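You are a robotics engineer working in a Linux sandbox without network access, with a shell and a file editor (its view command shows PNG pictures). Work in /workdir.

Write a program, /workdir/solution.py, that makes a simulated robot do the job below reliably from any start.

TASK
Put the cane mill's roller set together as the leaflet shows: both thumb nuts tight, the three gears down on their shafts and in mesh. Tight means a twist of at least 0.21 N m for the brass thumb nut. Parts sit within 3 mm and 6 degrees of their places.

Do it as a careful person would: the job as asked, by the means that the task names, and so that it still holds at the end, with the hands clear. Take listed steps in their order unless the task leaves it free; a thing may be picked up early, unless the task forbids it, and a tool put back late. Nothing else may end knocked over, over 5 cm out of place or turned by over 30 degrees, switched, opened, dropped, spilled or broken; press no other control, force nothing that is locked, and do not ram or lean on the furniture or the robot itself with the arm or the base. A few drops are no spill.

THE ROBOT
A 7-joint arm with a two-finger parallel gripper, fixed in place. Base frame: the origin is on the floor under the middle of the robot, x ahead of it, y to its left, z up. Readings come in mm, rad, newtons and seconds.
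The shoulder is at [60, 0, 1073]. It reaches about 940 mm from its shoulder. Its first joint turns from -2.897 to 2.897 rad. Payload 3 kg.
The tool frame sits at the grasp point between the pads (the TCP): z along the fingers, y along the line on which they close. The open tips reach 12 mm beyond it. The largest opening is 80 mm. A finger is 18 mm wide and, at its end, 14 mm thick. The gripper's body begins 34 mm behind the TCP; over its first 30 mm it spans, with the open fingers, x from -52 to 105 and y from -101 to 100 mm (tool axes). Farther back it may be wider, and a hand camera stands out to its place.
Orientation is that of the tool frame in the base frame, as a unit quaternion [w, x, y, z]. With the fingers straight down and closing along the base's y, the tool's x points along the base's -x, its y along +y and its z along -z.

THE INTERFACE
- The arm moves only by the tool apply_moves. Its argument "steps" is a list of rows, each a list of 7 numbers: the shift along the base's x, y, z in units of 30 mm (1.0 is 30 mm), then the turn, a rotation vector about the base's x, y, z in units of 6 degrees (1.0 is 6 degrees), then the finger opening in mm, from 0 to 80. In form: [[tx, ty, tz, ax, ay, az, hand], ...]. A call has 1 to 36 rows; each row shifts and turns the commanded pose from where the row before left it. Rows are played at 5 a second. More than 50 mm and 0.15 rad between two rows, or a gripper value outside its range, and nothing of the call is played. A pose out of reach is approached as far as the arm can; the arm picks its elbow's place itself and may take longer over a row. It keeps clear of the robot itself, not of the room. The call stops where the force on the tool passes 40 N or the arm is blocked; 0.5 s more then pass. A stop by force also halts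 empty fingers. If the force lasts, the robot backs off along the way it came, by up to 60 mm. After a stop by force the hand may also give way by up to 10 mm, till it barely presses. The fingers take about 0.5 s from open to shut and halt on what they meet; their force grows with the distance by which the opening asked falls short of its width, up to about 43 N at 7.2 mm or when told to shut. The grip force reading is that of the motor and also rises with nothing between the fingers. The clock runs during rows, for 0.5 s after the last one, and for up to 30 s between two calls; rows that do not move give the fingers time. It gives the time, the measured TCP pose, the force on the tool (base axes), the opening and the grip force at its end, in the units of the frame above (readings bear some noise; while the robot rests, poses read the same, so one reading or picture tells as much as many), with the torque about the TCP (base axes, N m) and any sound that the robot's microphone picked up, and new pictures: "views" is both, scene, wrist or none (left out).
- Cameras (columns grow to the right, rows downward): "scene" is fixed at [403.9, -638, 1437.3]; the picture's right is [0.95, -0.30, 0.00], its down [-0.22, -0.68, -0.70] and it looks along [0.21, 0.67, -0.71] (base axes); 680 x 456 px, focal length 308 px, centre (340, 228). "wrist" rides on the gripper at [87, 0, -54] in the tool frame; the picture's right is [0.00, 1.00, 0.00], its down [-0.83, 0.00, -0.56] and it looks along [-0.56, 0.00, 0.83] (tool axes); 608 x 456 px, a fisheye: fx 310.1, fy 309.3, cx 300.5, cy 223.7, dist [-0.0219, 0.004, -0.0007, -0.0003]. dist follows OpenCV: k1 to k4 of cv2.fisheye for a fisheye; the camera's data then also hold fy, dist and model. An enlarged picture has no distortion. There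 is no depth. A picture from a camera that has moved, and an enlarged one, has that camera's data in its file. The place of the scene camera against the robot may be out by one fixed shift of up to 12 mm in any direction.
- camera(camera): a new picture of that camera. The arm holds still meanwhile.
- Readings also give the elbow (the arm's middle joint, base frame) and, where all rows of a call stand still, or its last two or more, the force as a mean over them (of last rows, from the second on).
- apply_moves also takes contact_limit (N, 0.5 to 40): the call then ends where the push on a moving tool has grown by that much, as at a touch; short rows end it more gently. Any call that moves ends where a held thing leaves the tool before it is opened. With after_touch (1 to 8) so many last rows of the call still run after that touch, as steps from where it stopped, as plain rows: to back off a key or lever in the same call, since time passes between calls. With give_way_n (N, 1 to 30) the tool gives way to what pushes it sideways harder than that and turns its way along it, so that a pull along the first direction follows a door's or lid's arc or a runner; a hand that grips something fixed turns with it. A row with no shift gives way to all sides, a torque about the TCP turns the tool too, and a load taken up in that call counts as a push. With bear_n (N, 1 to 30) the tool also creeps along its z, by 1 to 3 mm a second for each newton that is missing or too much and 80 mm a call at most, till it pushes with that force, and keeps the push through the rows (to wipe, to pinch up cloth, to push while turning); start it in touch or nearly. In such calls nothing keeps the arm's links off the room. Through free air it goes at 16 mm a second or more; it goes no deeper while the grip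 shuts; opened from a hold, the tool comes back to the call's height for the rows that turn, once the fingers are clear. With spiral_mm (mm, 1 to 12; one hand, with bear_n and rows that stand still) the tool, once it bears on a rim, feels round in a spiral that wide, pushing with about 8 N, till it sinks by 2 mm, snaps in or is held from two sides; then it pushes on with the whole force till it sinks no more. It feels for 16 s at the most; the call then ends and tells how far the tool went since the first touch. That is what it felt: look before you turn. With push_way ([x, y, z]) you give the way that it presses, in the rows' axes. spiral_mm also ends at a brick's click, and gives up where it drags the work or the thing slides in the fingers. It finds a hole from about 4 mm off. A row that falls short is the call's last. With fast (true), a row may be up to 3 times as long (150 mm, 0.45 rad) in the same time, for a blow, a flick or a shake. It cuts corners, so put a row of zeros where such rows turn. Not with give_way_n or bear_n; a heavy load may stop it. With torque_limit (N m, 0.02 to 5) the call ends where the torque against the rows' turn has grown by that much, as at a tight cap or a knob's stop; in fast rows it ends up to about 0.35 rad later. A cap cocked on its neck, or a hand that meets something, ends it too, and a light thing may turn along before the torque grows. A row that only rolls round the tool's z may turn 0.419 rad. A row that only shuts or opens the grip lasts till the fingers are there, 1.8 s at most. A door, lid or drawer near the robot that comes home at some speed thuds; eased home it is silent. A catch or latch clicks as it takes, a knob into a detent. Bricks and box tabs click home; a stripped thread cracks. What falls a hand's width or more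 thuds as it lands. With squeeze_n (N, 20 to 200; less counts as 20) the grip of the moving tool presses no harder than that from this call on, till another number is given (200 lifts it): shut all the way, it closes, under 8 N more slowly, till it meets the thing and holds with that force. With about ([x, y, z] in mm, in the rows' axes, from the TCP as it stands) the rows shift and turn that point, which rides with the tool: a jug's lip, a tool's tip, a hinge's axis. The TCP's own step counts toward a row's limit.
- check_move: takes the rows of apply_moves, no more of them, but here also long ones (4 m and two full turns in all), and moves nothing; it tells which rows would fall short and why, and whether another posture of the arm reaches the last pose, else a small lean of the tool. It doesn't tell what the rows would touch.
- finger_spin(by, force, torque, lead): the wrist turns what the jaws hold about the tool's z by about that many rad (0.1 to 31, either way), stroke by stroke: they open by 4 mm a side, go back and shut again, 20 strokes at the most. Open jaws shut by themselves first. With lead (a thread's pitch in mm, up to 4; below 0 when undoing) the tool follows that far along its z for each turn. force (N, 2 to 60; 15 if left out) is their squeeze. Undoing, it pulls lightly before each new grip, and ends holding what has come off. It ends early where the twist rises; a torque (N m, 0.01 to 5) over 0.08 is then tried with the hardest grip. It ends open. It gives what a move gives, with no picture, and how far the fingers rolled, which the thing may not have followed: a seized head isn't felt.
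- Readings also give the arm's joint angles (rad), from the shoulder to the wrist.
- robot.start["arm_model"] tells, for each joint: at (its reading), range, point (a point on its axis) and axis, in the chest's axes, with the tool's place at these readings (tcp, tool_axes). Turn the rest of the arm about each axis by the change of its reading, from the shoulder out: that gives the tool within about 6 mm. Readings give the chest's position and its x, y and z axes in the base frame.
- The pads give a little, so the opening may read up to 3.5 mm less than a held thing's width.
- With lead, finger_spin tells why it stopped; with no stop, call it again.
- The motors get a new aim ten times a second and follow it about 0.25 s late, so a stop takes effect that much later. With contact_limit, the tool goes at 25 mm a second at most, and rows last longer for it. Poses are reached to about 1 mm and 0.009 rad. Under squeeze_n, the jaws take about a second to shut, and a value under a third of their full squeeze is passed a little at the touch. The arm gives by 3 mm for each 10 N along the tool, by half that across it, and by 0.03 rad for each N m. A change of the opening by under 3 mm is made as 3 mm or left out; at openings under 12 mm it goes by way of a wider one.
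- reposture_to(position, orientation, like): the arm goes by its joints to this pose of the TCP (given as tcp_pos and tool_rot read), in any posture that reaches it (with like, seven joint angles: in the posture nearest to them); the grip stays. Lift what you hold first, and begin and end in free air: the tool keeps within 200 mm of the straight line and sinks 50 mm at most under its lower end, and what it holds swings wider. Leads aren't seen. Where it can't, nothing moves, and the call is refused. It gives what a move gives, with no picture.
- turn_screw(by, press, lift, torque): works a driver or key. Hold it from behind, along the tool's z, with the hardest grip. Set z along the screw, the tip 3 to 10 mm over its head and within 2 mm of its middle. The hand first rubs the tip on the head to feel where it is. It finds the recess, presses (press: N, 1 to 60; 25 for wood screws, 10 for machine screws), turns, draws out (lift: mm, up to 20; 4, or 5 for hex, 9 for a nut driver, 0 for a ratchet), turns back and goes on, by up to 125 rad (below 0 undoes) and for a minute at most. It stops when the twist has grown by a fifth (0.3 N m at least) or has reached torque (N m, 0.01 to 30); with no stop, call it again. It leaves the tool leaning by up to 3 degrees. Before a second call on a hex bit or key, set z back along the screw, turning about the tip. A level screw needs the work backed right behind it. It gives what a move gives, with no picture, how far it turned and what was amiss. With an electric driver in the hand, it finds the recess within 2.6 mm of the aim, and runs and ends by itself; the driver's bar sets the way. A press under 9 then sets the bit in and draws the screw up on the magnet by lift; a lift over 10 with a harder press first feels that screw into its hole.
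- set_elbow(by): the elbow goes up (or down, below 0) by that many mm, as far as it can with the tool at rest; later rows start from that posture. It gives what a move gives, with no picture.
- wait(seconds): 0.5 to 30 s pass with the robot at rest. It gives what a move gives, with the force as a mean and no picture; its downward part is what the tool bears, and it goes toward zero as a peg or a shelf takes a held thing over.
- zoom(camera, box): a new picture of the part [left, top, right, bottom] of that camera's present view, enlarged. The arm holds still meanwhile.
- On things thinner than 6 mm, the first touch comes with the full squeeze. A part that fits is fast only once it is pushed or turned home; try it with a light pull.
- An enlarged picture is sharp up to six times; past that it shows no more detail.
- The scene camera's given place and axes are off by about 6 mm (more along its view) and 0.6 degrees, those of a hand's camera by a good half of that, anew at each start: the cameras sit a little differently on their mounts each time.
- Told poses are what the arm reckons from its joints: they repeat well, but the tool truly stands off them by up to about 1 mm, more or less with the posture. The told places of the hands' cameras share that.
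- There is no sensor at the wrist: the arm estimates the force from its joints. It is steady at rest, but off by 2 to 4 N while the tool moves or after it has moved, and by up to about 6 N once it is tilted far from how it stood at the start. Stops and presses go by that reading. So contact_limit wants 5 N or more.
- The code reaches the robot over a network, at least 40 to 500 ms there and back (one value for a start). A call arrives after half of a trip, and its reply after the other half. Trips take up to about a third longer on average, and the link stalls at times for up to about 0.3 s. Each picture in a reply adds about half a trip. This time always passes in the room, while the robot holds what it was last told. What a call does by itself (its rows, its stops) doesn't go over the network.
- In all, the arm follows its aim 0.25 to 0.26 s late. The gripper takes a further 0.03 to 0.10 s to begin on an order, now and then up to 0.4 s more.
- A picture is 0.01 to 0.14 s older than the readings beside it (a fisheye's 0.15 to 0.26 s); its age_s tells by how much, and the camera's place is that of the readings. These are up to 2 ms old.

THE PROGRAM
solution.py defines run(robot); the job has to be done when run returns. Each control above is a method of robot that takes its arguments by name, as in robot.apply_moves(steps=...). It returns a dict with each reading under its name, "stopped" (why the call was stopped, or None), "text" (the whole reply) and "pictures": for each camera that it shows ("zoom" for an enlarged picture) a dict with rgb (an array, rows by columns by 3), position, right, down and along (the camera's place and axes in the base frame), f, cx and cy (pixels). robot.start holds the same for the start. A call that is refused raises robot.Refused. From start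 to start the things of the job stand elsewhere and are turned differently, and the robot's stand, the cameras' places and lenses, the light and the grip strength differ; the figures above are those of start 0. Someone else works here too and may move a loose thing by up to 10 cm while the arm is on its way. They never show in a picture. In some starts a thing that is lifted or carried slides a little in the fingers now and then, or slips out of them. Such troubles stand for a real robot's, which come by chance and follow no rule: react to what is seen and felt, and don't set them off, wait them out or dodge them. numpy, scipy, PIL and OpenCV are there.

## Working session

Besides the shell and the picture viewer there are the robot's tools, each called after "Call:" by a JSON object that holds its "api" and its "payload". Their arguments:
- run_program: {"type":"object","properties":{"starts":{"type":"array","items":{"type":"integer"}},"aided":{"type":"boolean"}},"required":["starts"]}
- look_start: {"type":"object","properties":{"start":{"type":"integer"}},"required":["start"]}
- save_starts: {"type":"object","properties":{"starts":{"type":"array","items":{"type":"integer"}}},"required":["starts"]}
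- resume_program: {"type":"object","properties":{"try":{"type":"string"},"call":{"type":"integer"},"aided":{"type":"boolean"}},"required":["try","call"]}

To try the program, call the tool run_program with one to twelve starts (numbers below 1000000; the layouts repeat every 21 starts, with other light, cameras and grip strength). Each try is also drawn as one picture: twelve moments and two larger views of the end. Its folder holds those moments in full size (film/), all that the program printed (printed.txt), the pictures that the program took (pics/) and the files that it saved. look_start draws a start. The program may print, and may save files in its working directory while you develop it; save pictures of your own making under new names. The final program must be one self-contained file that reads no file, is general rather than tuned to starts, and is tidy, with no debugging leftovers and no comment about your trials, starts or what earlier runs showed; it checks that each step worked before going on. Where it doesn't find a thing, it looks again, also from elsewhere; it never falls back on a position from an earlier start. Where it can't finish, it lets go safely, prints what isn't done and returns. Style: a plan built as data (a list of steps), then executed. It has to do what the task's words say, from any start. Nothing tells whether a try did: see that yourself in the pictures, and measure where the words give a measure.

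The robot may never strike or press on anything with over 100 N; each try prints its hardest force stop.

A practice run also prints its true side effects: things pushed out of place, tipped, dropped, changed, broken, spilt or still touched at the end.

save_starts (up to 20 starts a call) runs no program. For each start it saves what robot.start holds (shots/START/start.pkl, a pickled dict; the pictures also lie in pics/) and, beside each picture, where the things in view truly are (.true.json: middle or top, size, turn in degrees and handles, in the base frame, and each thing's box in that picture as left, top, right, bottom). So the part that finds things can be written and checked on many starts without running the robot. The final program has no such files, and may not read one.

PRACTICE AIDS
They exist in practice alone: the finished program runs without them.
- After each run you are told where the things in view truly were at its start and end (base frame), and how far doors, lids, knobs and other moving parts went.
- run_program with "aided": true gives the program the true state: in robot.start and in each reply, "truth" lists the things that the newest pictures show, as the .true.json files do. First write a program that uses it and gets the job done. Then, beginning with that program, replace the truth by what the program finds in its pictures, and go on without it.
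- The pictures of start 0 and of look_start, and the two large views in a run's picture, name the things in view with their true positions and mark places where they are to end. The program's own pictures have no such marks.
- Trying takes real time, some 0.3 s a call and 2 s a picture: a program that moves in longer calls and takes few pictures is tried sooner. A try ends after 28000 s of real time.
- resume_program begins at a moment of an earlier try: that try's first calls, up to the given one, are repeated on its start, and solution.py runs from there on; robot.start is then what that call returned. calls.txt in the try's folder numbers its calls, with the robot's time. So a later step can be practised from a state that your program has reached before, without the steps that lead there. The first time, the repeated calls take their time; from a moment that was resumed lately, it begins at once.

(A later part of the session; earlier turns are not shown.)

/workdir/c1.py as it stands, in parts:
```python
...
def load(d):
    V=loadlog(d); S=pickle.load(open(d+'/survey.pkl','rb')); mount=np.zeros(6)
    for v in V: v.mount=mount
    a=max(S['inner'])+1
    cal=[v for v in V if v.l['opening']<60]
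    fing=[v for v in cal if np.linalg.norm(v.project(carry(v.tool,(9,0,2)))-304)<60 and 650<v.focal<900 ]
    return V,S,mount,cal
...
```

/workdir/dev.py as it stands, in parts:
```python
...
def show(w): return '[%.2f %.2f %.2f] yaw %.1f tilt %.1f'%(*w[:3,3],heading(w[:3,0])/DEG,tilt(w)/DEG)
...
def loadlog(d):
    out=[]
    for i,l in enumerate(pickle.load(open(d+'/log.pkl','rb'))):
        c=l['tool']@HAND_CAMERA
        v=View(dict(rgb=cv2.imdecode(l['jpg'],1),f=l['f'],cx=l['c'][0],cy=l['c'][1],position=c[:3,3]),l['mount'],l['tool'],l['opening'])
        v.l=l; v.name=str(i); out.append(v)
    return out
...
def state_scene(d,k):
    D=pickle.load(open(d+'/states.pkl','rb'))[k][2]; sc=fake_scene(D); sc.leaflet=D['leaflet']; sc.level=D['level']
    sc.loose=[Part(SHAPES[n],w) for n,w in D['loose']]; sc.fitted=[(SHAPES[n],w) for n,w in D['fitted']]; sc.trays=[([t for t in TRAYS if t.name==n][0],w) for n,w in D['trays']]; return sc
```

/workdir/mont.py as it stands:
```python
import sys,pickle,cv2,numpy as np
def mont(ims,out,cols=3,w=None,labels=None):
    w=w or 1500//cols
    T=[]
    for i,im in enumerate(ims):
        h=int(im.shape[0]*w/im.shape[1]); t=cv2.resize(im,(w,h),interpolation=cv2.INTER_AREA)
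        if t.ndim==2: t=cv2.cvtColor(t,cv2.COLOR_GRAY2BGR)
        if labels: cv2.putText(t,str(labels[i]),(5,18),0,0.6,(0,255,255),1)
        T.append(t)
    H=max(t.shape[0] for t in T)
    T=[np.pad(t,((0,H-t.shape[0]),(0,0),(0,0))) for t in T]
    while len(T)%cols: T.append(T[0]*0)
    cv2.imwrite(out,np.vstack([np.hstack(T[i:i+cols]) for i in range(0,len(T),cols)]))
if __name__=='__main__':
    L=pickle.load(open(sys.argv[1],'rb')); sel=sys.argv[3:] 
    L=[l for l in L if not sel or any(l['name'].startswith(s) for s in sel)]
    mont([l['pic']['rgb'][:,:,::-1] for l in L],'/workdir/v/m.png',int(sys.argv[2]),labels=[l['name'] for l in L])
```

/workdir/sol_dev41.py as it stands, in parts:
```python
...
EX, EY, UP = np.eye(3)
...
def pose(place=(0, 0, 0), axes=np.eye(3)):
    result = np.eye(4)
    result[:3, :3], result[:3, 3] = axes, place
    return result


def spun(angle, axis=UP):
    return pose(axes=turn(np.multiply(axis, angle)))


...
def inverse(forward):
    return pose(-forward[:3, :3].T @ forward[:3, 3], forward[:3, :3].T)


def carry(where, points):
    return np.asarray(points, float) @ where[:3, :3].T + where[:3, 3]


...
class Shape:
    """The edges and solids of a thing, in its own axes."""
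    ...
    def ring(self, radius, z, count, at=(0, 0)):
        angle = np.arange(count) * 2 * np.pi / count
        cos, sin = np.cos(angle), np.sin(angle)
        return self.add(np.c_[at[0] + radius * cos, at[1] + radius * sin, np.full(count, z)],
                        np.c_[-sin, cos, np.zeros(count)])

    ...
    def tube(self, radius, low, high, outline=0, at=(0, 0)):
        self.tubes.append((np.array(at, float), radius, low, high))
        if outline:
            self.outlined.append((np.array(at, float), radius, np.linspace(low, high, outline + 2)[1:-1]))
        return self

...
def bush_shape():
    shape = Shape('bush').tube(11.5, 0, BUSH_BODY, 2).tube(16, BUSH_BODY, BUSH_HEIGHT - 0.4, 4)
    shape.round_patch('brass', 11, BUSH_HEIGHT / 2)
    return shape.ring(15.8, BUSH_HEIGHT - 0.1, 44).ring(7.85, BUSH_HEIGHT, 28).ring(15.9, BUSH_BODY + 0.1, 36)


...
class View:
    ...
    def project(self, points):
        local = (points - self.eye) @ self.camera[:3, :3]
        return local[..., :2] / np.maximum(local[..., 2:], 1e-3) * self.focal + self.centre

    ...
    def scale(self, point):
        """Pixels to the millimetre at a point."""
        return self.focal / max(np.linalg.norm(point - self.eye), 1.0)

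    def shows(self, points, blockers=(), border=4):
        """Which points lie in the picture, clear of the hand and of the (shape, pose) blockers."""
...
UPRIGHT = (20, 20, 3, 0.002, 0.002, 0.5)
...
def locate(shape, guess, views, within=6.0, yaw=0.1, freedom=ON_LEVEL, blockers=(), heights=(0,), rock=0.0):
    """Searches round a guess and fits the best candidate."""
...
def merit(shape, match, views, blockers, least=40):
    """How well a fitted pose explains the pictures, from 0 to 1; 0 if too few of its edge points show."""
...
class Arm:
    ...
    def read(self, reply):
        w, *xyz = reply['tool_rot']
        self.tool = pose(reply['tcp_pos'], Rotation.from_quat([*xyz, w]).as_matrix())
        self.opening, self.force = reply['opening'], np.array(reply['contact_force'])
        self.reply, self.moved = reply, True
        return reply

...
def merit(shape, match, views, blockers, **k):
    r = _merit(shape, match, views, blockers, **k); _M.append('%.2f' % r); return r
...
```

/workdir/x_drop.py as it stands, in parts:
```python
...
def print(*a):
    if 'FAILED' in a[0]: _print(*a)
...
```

```bash
cd /workdir; cat c31.py; python3 c31.py 040 | cut -c1-220; grep -n -B6 -A6 "left the" runs/041_start311/log.txt | cut -c1-200 | head -50; cat runs/041_start311/printed.txt | head -20
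```

```text
import glob,re,sys,ast
import numpy as np
for d in sorted(glob.glob('runs/%s_start*'%sys.argv[1])):
    L=open(d+'/log.txt').read().split('\n')
    for i,l in enumerate(L):
        if ' DROP ' in l:
            m=re.match(r't(\d+) DROP (.*?) \[(.*?)\].*over (\S+) in frame \[(.*)\]',l)
            p=np.array(m[3].split(),float); fr=np.array(m[5].split(),float)
            T=ast.literal_eval(L[i+1].strip()[6:])
            T=[t for t in T if m[2].split()[0] in t[0] or m[2] in('bush','thumb nut')]
            t=min(T,key=lambda t:np.linalg.norm(np.array(t[1][:2])-p[:2])+(500 if t[1][2] in(822,856,875) or (t[1][2]==863 and t[2]==0) else 0)) if T else None
            res=next(x for x in L[i:]+['FAILED end'] if '=====' in x or x.startswith('FAILED'))
            n=sum('recover' in x for x in L[i:L.index(res,i)]) if res in L[i:] else -1
            print(d[-3:],'t'+m[1],m[2],'h%.0f'%float(m[4]),'fr',fr[:2].round().astype(int),'->',t and ('d%.0f z%.0f tilt%d'%(np.linalg.norm(np.array(t[1][:2])-p[:2]),t[1][2],t[2])),'FAIL' if res.startswith('FAILED') else 'ok%d'%n)
210 t192 small roller h14 fr [  80 -320] -> d54 z765 tilt90 ok2
210 t394 thumb nut h50 fr [ -85 -270] -> d12 z753 tilt0 ok2
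210 t828 bush h50 fr [ 81 383] -> d0 z751 tilt0 ok1
210 t908 large gear h64 fr [113 242] -> d22 z755 tilt0 ok1
210 t980 small gear h125 fr [ 55 156] -> d33 z755 tilt0 ok1
210 t1066 small gear h165 fr [42 96] -> d1 z751 tilt0 ok1
213 t161 small roller h154 fr [95 18] -> d32 z783 tilt90 ok1
213 t396 thumb nut h59 fr [430 255] -> d82 z749 tilt0 ok1
213 t718 bush h49 fr [-297   73] -> d31 z751 tilt0 ok1
213 t831 bush h165 fr [-79   0] -> d15 z879 tilt0 FAIL
213 t1297 large gear h49 fr [-280  118] -> d27 z755 tilt0 ok1
213 t1363 small gear h49 fr [-392  149] -> d30 z755 tilt0 ok1
213 t1434 small gear h154 fr [-169   79] -> d28 z751 tilt0 ok1
215 t148 small roller h49 fr [-13 171] -> d59 z761 tilt90 ok1
215 t411 thumb nut h109 fr [ 83 167] -> d33 z754 tilt13 ok1
215 t648 bush h80 fr [-191 -151] -> d1 z751 tilt0 ok1
215 t728 bush h165 fr [ -41 -135] -> d18 z754 tilt55 ok1
215 t1306 large gear h64 fr [-297 -178] -> d1 z755 tilt0 ok1
215 t1376 small gear h154 fr [-69  85] -> d170 z751 tilt180 ok1
216 t123 large roller h153 fr [88 29] -> d141 z771 tilt90 ok2
216 t371 small roller h49 fr [304 -88] -> d106 z765 tilt90 ok1
216 t499 bearing plate h151 fr [-167   81] -> d3 z770 tilt2 ok1
216 t1012 bush h46 fr [-327   81] -> d11 z757 tilt37 FAIL
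216 t1410 large gear h165 fr [-140   57] -> d33 z762 tilt13 FAIL
216 t2025 small gear h64 fr [-132  158] -> d19 z761 tilt16 FAIL
218 t216 small roller h50 fr [-117 -206] -> d55 z761 tilt90 FAIL
220 t176 small roller h49 fr [ 201 -226] -> d32 z765 tilt90 ok1
220 t473 thumb nut h165 fr [ 13 -42] -> d56 z863 tilt180 FAIL
220 t918 bush h139 fr [-125  128] -> d58 z751 tilt180 ok1
220 t1529 large gear h49 fr [-91 169] -> d36 z755 tilt0 FAIL
224 t245 small roller h49 fr [ 116 -311] -> d61 z765 tilt90 ok1
224 t412 thumb nut h49 fr [ 143 -297] -> d28 z753 tilt0 ok1
224 t850 bush h50 fr [ -8 306] -> d27 z751 tilt0 ok1
224 t1038 small gear h49 fr [ 46 405] -> d35 z755 tilt0 ok1
224 t1132 small gear h137 fr [ 12 127] -> d2 z751 tilt0 ok1
227 t113 large roller h71 fr [  67 -113] -> d1 z799 tilt0 ok1
227 t302 bearing plate h56 fr [ 85 362] -> d28 z770 tilt3 ok1
227 t385 thumb nut h94 fr [ -72 -191] -> d6 z753 tilt0 ok1
227 t551 thumb nut h48 fr [  82 -366] -> d1 z753 tilt0 ok2
227 t752 bush h165 fr [76 85] -> d14 z747 tilt0 ok1
227 t836 bush h165 fr [69 72] -> None ok2
227 t1126 bush h163 fr [63 95] -> None FAIL
228 t143 large roller h49 fr [-82 173] -> d16 z803 tilt0 ok1
228 t231 small roller h50 fr [-61 179] -> d60 z766 tilt106 ok1
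228 t490 thumb nut h49 fr [ 23 260] -> d21 z753 tilt0 ok1
228 t744 thumb nut h165 fr [ 15 100] -> d6 z749 tilt0 ok1
228 t1026 bush h124 fr [ -25 -215] -> d10 z751 tilt0 ok1
228 t1221 small gear h140 fr [ -56 -151] -> d7 z759 tilt20 ok1
229 t446 thumb nut h165 fr [-121  -37] -> d9 z749 tilt0 FAIL
229 t553 bush h80 fr [284   2] -> d5 z751 tilt0 ok1
229 t797 small gear h79 fr [208  25] -> d44 z755 tilt0 ok1
229 t884 small gear h200 fr [-1 -9] -> d18 z880 tilt48 FAIL
20-t143 v27 sight small roller [784.46 477.76 743.93] yaw -21.0 tilt 0.0 m0.32,0.75
21-t147 v28 sight small roller [784.50 477.81 743.97] yaw -21.0 tilt 0.0 m0.30,0.70
22-t147 v28 approach lean25 tw17 d706 lasting True op28
23-t149 v28 play {'contact_limit': 10} [783.5 476.9 844. ] F[ 1.1 -0.3  0.5] op27.9 g0  
24-t151 v28 play {'squeeze_n': 200} [783.4 476.9 843.7] F[2.1 1.1 0.7] op13.8 g26  
25-t153 v29 measure [40.46 -0.06 90.86] slant 24.8 moved 0.28 m0.68,0.71
26:t156 v29 play {} [763.6 364.3 888.7] F[0.5 1.5 0.1] op0.0 g20  stopped in row 5: the held thing left the tool; the commanded pose is now the measured one
27:t156 v29 follow_frame TROUBLE the arm was stopped: stopped in row 5: the held thing left the tool; the commanded pose is now the measured one m
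28-t158 EXTRA ['heard: thud, thud'] ['stopped', 'text', 'heard', 'pictures']
29-t162 v29 play {'contact_limit': 20} [763.3 364.4 933.9] F[ 0.1  1.5 -1.1] op22.0 g0  
30-t331 v67 search small roller missing 1 ['[675.86 517.10 758.58] yaw -171.8 tilt 90.0']
31-t331 v67 recover 
32-t368 v68 sight small roller [675.54 518.96 762.24] yaw 135.0 tilt 96.1 m0.53,0.70
33-t372 v69 sight small roller [675.77 515.60 764.51] yaw -178.4 tilt 92.0 m0.54,0.76
first small roller: the arm was stopped: stopped in row 5: the held thing left the tool; the commanded pose is now the measured one
second small roller: no small roller was found
second small roller: no small roller was found
second small roller: no small roller was found
second small roller: no small roller was found
second small roller: no small roller was found
second small roller: no small roller was found
second small roller: no small roller was found
second small roller: no small roller was found
Stopped: second small roller did not work out
Not done: second small roller, bearing plate, first thumb nut, second thumb nut, bush of the large roller, bush of the first small roller, bush of the second small roller, large gear, first small gear, second small gear
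```

```bash
cd /workdir; grep -l "left the\|slid out" runs/03[4579]_*/log.txt runs/04[13]_*/log.txt | while read f; do echo "== $f"; grep -h "left the\|slid out\|thud" $f | cut -c1-170 | head -4; done; ls shots/0 shots/0/pics; python3 -c "
import json,glob
t=json.load(open(glob.glob('shots/0/pics/*scene*.true.json')[0]))
print(json.dumps(t)[:1500])"
```

```text
== runs/034_start45/log.txt
t179 EXTRA ['heard: thud'] ['stopped', 'text', 'heard', 'stopped in row 6', 'pictures']
t179 v33 play {} [ 303.9  641.4 1000. ] F[0.3 1.3 0.5] op0.0 g28  stopped in row 6: the held thing left the tool; the commanded pose is now the measured one
t179 v34 follow_frame TROUBLE the arm was stopped: stopped in row 6: the held thing left the tool; the commanded pose is now the measured one
== runs/035_start66/log.txt
t124 v20 play {} [306.  414.1 823.7] F[0.3 1.4 1.7] op0.0 g0  stopped in row 7: the held thing left the tool; the commanded pose is now the measured one
t198 EXTRA ['heard: thud'] ['stopped', 'text', 'heard', 'stopped in row 6', 'pictures']
t198 v29 play {} [ 430.   473.  1006.2] F[-1.4  2.   0.4] op0.0 g2  stopped in row 6: the held thing left the tool; the commanded pose is now the measured one
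t198 v29 follow_frame TROUBLE the arm was stopped: stopped in row 6: the held thing left the tool; the commanded pose is now the measured one m
== runs/035_start78/log.txt
t790 v123 play {} [676.3 106.9 800.3] F[-0.3 -1.  -2.1] op0.0 g32  stopped in row 3: the held thing left the tool; the commanded pose is now the measured one
== runs/035_start81/log.txt
t694 EXTRA ['heard: thud'] ['stopped', 'text', 'heard', 'pictures']
t698 v92 measure TROUBLE the bush left the fingers m
== runs/035_start82/log.txt
t158 v29 play {} [ 588.6  403.  1001.7] F[-0.9  0.7  0.1] op0.0 g30  stopped in row 4: the held thing left the tool; the commanded pose is now the measured one
t158 v29 follow_frame TROUBLE the arm was stopped: stopped in row 4: the held thing left the tool; the commanded pose is now the measured one m
== runs/037_start68/log.txt
t432 v66 play {} [780.3 381.  808.7] F[3.5 1.7 0.9] op0.0 g23  stopped in row 7: the held thing left the tool; the commanded pose is now the measured one
t432 v66 set_down TROUBLE the arm was stopped: stopped in row 7: the held thing left the tool; the commanded pose is now the measured one m
== runs/039_start112/log.txt
t310 v49 play {} [ 382.9 -638.7  890.3] F[ 0.1 -0.6 -1.2] op0.0 g25  stopped in row 8: the held thing left the tool; the commanded pose is now the measured one
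t310 v49 follow_frame TROUBLE the arm was stopped: stopped in row 8: the held thing left the tool; the commanded pose is now the measured one m
== runs/039_start120/log.txt
t229 v50 play {} [320.3 785.6 800.3] F[-0.2 -1.2  3.9] op0.0 g17  stopped in row 3: the held thing left the tool; the commanded pose is now the measured one
t339 v68 play {} [368.6 431.4 877.1] F[-0.6  0.   1. ] op0.0 g15  stopped in row 15: the held thing left the tool; the commanded pose is now the measured on
t1071 v169 play {} [675.4 106.1 799.2] F[-0.3 -0.5 -0.7] op0.0 g14  stopped in row 3: the held thing left the tool; the commanded pose is now the measured one
== runs/041_start310/log.txt
t911 v124 play {} [ 372.2 -540.6  830.8] F[-0.8  1.1  0.2] op0.0 g18  stopped in row 8: the held thing left the tool; the commanded pose is now the measured one
t911 v124 follow_frame TROUBLE the arm was stopped: stopped in row 8: the held thing left the tool; the commanded pose is now the measured one m
t951 v129 play {} [ 347.7 -548.5  799.7] F[ 0.1  1.4 -1.1] op0.0 g20  stopped in row 3: the held thing left the tool; the commanded pose is now the measured one
== runs/041_start311/log.txt
t156 v29 play {} [763.6 364.3 888.7] F[0.5 1.5 0.1] op0.0 g20  stopped in row 5: the held thing left the tool; the commanded pose is now the measured one
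t156 v29 follow_frame TROUBLE the arm was stopped: stopped in row 5: the held thing left the tool; the commanded pose is now the measured one m
t158 EXTRA ['heard: thud, thud'] ['stopped', 'text', 'heard', 'pictures']
== runs/043_start336/log.txt
t1410 v262 play {} [ 563.9 -312.2  799.2] F[1.9 1.1 0.1] op0.0 g31  stopped in row 3: the held thing left the tool; the commanded pose is now the measured one
== runs/043_start345/log.txt
t771 EXTRA ['heard: thud'] ['stopped', 'text', 'heard', 'stopped in row 10', 'pictures']
t771 v113 play {} [422.4 381.1 921.7] F[2.1 0.3 0. ] op0.0 g27  stopped in row 10: the held thing left the tool; the commanded pose is now the measured on
t771 v113 follow_frame TROUBLE the arm was stopped: stopped in row 10: the held thing left the tool; the commanded pose is now the measured one m
== runs/043_start351/log.txt
t792 v111 play {} [644.3 305.4 856. ] F[0.8 0.4 0.3] op0.0 g25  stopped in row 6: the held thing left the tool; the commanded pose is now the measured one
t792 v111 follow_frame TROUBLE the arm was stopped: stopped in row 6: the held thing left the tool; the commanded pose is now the measured one m
== runs/043_start353/log.txt
t645 v82 play {} [ 709.  -184.3  813.5] F[-1.7 -0.4 -0.3] op0.0 g20  stopped in row 4: the held thing left the tool; the commanded pose is now the measured one
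t645 v82 follow_frame TROUBLE the arm was stopped: stopped in row 4: the held thing left the tool; the commanded pose is now the measured one m
shots/0:
pics
start.pkl

shots/0/pics:
000_scene.json
000_scene.png
000_scene.true.json
000_wrist.json
000_wrist.png
000_wrist.true.json
{"time_s": 0.0, "things": [{"name": "cane mill frame", "centre": [690.0, -3.0, 800.0], "size": [220.0, 122.0, 121.0], "yaw": -175.0, "tilt": 0, "foot_top_z": [740.0, 861.0], "box": [322, 191, 401, 250]}, {"name": "large mill roller", "centre": [611.0, 259.0, 803.0], "size": [54.0, 54.0, 119.0], "yaw": -151.0, "tilt": 0, "foot_top_z": [744.0, 863.0], "box": [307, 155, 323, 186]}, {"name": "brass bush", "centre": [629.0, -222.0, 751.0], "size": [32.0, 32.0, 14.0], "yaw": 4.0, "tilt": 0, "foot_top_z": [744.0, 758.0], "box": [363, 280, 375, 291]}, {"name": "large gear", "centre": [563.0, -312.0, 755.0], "size": [64.0, 64.0, 22.0], "yaw": -86.0, "tilt": 0, "foot_top_z": [744.0, 766.0], "box": [345, 310, 371, 337]}, {"name": "small mill roller", "centre": [821.0, 493.0, 766.0], "size": [42.0, 42.0, 119.0], "yaw": 170.0, "tilt": 106, "foot_top_z": [726.0, 806.0], "box": [344, 133, 355, 146]}, {"name": "brass bush", "centre": [635.0, -307.0, 751.0], "size": [32.0, 32.0, 14.0], "yaw": 4.0, "tilt": 0, "foot_top_z": [744.0, 758.0], "box": [378, 306, 391, 319]}, {"name": "small gear", "centre": [557.0, -225.0, 755.0], "size": [50.0, 50.0, 22.0], "yaw": -69.0, "tilt": 0, "foot_top_z": [744.0, 766.0], "box": [334, 285, 353, 304]}, {"name": "small mill roller", "centre": [694.0, 434.0, 803.0], "size": [42.0, 42.0, 119.0], "yaw": -177.0, "tilt": 0, "foot_top_z": [744.0, 863.0], "box": [319, 128, 330, 156]}, {"name": "brass bush", "centre": [642.0, -391.0, 751.0], "size": [32.0, 32.0, 14.0], 
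```

```bash
cd /workdir; ls runs/041_start311 runs/041_start311/film | head -40; python3 - <<'E'
from dev import *
sc=state_scene('runs/041_start311',1)
print('corner',show(sc.corner),'frame',show(sc.frame)); print([(t.name,show(w)) for t,w in sc.trays])
print('drop in corner axes',carry(inverse(sc.corner),(784,400,740)))
for t,w in sc.trays: print(carry(inverse(w),(790,400,740)))
print(carry(inverse(sc.corner),sc.frame[:3,3]),carry(inverse(sc.corner),sc.leaflet[:3,3]))
E
```

```text
runs/041_start311:
calls.txt
film
film.png
log.pkl
log.txt
pics
printed.txt
solution.py
states.pkl

runs/041_start311/film:
00_0s.png
01_45s.png
02_116s.png
03_148s.png
04_219s.png
05_367s.png
06_528s.png
07_736s.png
08_1091s.png
09_1291s.png
10_1528s.png
11_1778s.png
corner [509.99 645.85 739.62] yaw -90.0 tilt 0.0 frame [773.41 62.82 739.92] yaw -161.9 tilt 0.0
[('roller tray', '[726.14 350.39 739.32] yaw -79.8 tilt 0.0'), ('gear tray', '[710.61 -273.73 739.98] yaw -97.1 tilt 0.0')]
drop in corner axes [245.61 274.22   0.66]
[-37.53  71.63   0.69]
[-678.38   -3.91    0.13]
[582.8  263.91   0.67] [512.6  468.13   1.71]
```

View /workdir/runs/041_start311/film.png

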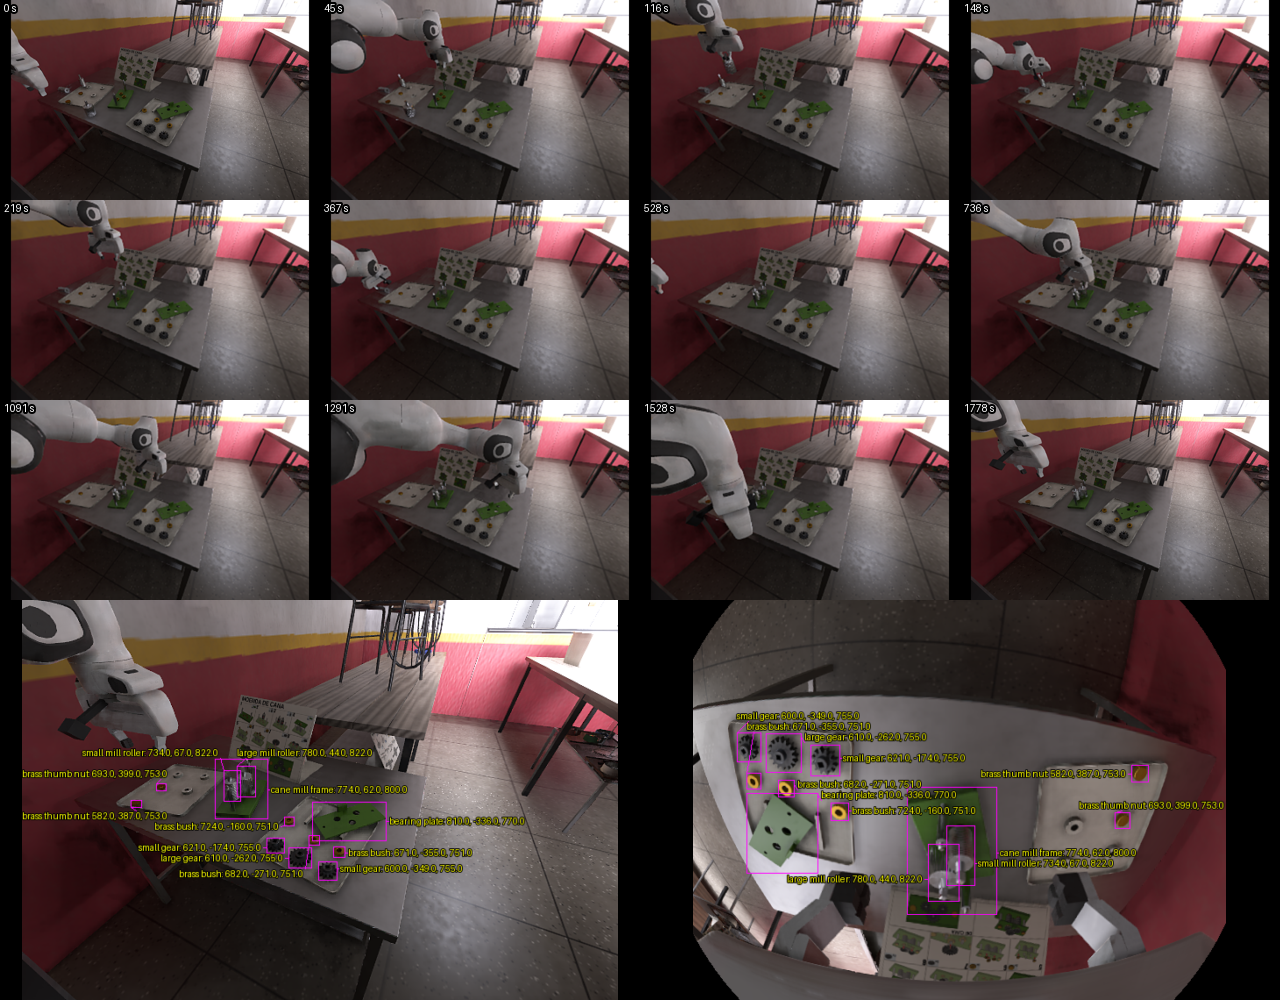

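```bash
cd /workdir; cat vw.py; grep -n "sight bush\|search" runs/043_start351/log.txt | cut -c1-160 | tail -12; grep -n -A12 "DROP small gear" runs/040_start215/log.txt | grep "sight\|search" | cut -c1-170; grep -n -A14 "DROP bush" runs/040_start215/log.txt | grep "sight\|search" | cut -c1-170;  grep -n -A12 "DROP thumb" runs/040_start220/log.txt | grep "sight\|search" | cut -c1-170
```

```text
"vw.py rundir cols idx... : logged views with their last fits"
from dev import *
V=loadlog(sys.argv[1]); idx=[]
for a in sys.argv[3:]:
    idx+=list(range(int(a.split(':')[0]),int(a.split(':')[1] or len(V)))) if ':' in a else [int(a)]
ims=[];lab=[]
for i in idx:
    v=V[i]; F={}
    for n,w,s,_ in v.l['fits']:
        if n in SHAPES: F[(n,tuple((w[:2,3]/25).round()))]=(SHAPES[n],w,s)
    ims.append(overlay(v,[f[:2] for f in F.values()][-6:])); lab.append('%d t%d '%(i,v.l['clock'])+' '.join('%.2f'%f[2] for f in list(F.values())[-6:]))
c=int(sys.argv[2]); mont(ims,'/workdir/v/m.png',c,min(608,1400//c),lab)
226:t820 v115 sight bush [724.63 160.39 743.73] yaw -0.0 tilt 0.0 m0.89,0.90
227:t823 v116 sight bush [724.85 160.47 743.74] yaw -0.1 tilt 0.0 m0.88,0.89
250:t872 v124 sight bush [617.87 259.68 739.24] yaw -0.0 tilt 0.0 m0.82,0.82
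251:t874 v125 sight bush [618.02 259.82 738.88] yaw 0.0 tilt 0.0 m0.76,0.75
271:t924 v131 sight bush [459.24 522.94 848.91] yaw 0.1 tilt 0.0 m0.82,0.84
272:t1069 v169 search bush missing 1 []
276:t1206 v204 search bush missing 1 []
280:t1347 v239 search bush missing 1 []
284:t1484 v274 search bush missing 1 []
288:t1626 v309 search bush missing 1 []
292:t1764 v344 search bush missing 1 []
296:t1902 v379 search bush missing 1 []
319-t1513 v317 search small gear missing 1 ['[593.68 -290.82 743.24] yaw 33.7 tilt 0.0']
321-t1536 v318 sight small gear [593.61 -290.88 743.97] yaw 33.5 tilt 0.0 m0.35,0.80
322-t1540 v319 sight small gear [593.60 -290.94 743.97] yaw 33.5 tilt 0.0 m0.34,0.79
200-t668 v96 search bush missing 0 ['[665.75 -288.74 743.94] yaw 0.0 tilt 0.0', '[668.81 -236.64 744.79] yaw -0.0 tilt 0.0', '[672.10 -127.38 743.36] yaw -0.0 tilt 0.0']
202-t675 v97 sight bush [668.76 -236.71 743.97] yaw -0.5 tilt 0.0 m0.87,0.87
203-t677 v98 sight bush [668.81 -236.78 743.98] yaw -2.0 tilt 0.0 m0.87,0.69
236-t747 v110 search bush missing 0 ['[672.10 -127.38 743.36] yaw -0.0 tilt 0.0', '[790.46 -51.99 743.83] yaw -0.0 tilt 0.0']
238-t756 v111 sight bush [671.95 -127.05 743.98] yaw -0.2 tilt 0.0 m0.90,0.59
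239-t758 v112 sight bush [672.00 -127.03 744.00] yaw -0.6 tilt 0.0 m0.89,0.74
148-t528 v87 search thumb nut missing 0 ['[231.24 700.46 742.66] yaw 0.0 tilt 0.0']
150-t656 v125 search thumb nut missing 1 []
154-t776 v160 search thumb nut missing 1 []
```

```bash
cd /workdir; python3 - <<'E'
from dev import *
def crop(v,p,half):
    u=v.project(np.array(p,float)); s=v.scale(np.array(p,float))*half
    M=np.array([[300/(2*s),0,150-u[0]*300/(2*s)],[0,300/(2*s),150-u[1]*300/(2*s)]])
    return cv2.warpAffine((np.sqrt(v.rgb[:,:,::-1]/255.)*255).astype(np.uint8),M,(300,300),flags=cv2.INTER_CUBIC)
ims=[];lab=[]
V=loadlog('runs/043_start351')
for i,p in ((115,(724.6,160.4,751)),(124,(618,259.7,751)),(125,(618,259.7,751))): ims.append(crop(V[i],p,28)); lab.append(str(i))
ims.append(cv2.resize((np.sqrt(V[126].rgb[:,:,::-1]/255.)*255).astype(np.uint8),(300,300))); lab.append('126')
import ast,re
for d,key,name in (('040_start215','DROP small gear','small gear'),('040_start220','DROP thumb','nut'),('040_start220','DROP bush','bush'),('040_start215','DROP bush','bush')):
    L=open('runs/%s/log.txt'%d).read().split('\n'); V=loadlog('runs/'+d)
    for i,l in enumerate(L):
        if key in l:
            t0=int(l.split()[0][1:])
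            for t in ast.literal_eval(L[i+1].strip()[6:]):
                if t[2]>40:
                    vs=[v for v in V if t0<v.l['clock']<t0+200 and v.shows(np.array([t[1]],float)).all()]
                    vs.sort(key=lambda v:-v.scale(np.array(t[1])))
                    for v in vs[:2]: ims.append(crop(v,t[1],36)); lab.append('%s %s %s'%(d[-3:],v.name,t[2])); print(d,v.name,t)
mont(ims,'v/m.png',4,300,lab)
E
```

```text
040_start215 312 ('small gear', [686.0, -30.0, 751.0], 180)
040_start215 311 ('small gear', [686.0, -30.0, 751.0], 180)
040_start220 113 ('brass thumb nut', [289.0, 569.0, 863.0], 180)
040_start220 112 ('brass thumb nut', [289.0, 569.0, 863.0], 180)
040_start220 218 ('brass bush', [520.0, 351.0, 751.0], 180)
040_start220 202 ('brass bush', [520.0, 351.0, 751.0], 180)
040_start215 119 ('brass bush', [791.0, -56.0, 754.0], 55)
040_start215 152 ('brass bush', [791.0, -56.0, 754.0], 55)
```

View /workdir/v/m.png

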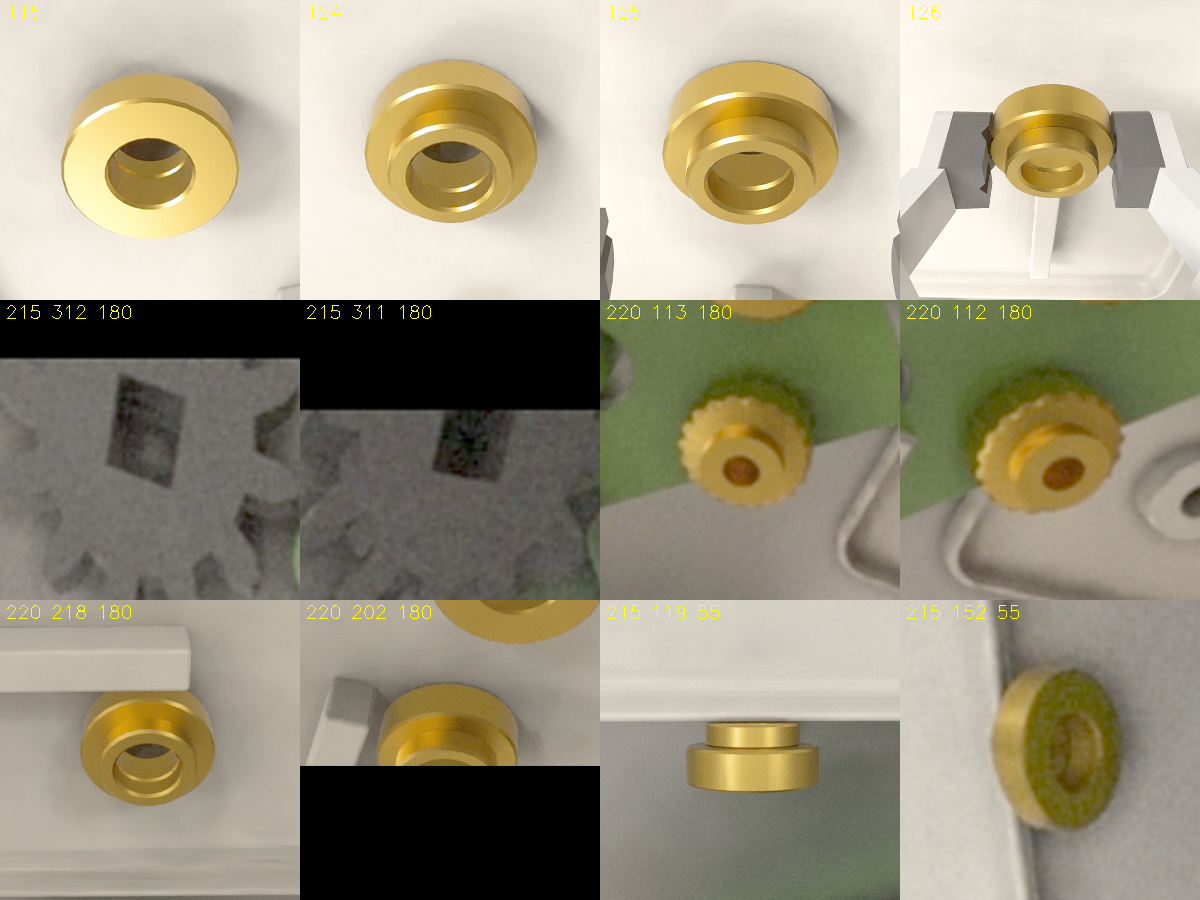

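```bash
cd /workdir; export OMP_NUM_THREADS=1 OPENBLAS_NUM_THREADS=1; python3 - <<'E'
from dev import *
V=loadlog('runs/040_start220')
vs=[v for v in V if 473<v.l['clock']<900 and v.shows(np.array([[289.,569,863]])).all()]
vs.sort(key=lambda v:-v.scale(np.array([289.,569,863]))); vs=vs[:5]; print([(v.name,round(v.scale(np.array([289.,569,863])),1)) for v in vs])
base=Shape('n').tube(14.8,5,17).ring(14.6,5.2,40).ring(14,17.5,40)
res=[]
for r in (7.5,8,8.5,9,9.5):
  for h in (3,4,5,6,7):
    for rh in (4,4.4):
        s=Shape('n').tube(r,0,h).tube(14.8,h,17).ring(14.6,h+.2,40).ring(14,17.5,40).ring(r,0,28).ring(rh,0,14)
        m=locate(s,pose((289,569,871.5))@spun(np.pi,EY),vs,5,freedom=UPRIGHT)
        res.append((merit(s,m,vs,()),r,h,rh,show(m.pose)))
for x in sorted(res)[::-1][:8]: print(x)
V=loadlog('runs/043_start351'); vs=V[124:126]; res=[]
for r in (10.8,11,11.2,11.4,11.6):
    for rh in (7.4,7.85,8.1):
        s=bush_shape().ring(r,0,32).ring(rh,0,24)
        m=locate(s,pose((618,259.7,758))@spun(np.pi,EY),vs,5,freedom=UPRIGHT)
        res.append((merit(s,m,vs,()),r,rh,show(m.pose)))
for x in sorted(res)[::-1][:8]: print(x)
E
```

```text
[('113', np.float64(2.1)), ('146', np.float64(2.1)), ('183', np.float64(2.1)), ('147', np.float64(1.9)), ('112', np.float64(1.9))]
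(0.600492431305267, 9.5, 7, 4, '[289.79 568.91 871.80] yaw -180.0 tilt 180.0')
(0.5946869685732086, 9.5, 6, 4, '[289.83 569.10 871.52] yaw -180.0 tilt 180.0')
(0.578116516444994, 9, 7, 4, '[289.64 568.52 872.32] yaw 180.0 tilt 180.0')
(0.5750616073608399, 9, 7, 4.4, '[289.65 568.20 872.57] yaw 179.9 tilt 180.0')
(0.573196804314329, 9.5, 7, 4.4, '[289.95 568.93 871.52] yaw 180.0 tilt 180.0')
(0.5717054769910614, 9.5, 6, 4.4, '[289.87 569.38 871.12] yaw -179.9 tilt 180.0')
(0.5649726473051926, 9, 6, 4, '[289.71 568.77 871.93] yaw -180.0 tilt 180.0')
(0.5641034718217521, 9.5, 5, 4, '[289.89 569.26 871.28] yaw 180.0 tilt 180.0')
(0.8777001063028971, 11.4, 8.1, '[618.17 260.00 758.43] yaw 180.0 tilt 180.0')
(0.8737331549326579, 10.8, 7.85, '[618.13 259.92 758.67] yaw 180.0 tilt 180.0')
(0.873109229405721, 11.2, 7.85, '[618.29 260.00 758.22] yaw 180.0 tilt 180.0')
(0.8724745750427245, 10.8, 8.1, '[618.15 259.99 758.64] yaw 180.0 tilt 180.0')
(0.8720743815104166, 11.2, 8.1, '[618.16 259.95 758.59] yaw -180.0 tilt 180.0')
(0.8719683806101481, 11.6, 7.85, '[618.36 260.19 758.00] yaw -180.0 tilt 180.0')
(0.8692901134490967, 11.4, 7.85, '[618.30 260.13 758.01] yaw -180.0 tilt 180.0')
(0.8685336430867513, 11.4, 7.4, '[618.26 260.13 757.98] yaw -180.0 tilt 180.0')
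```

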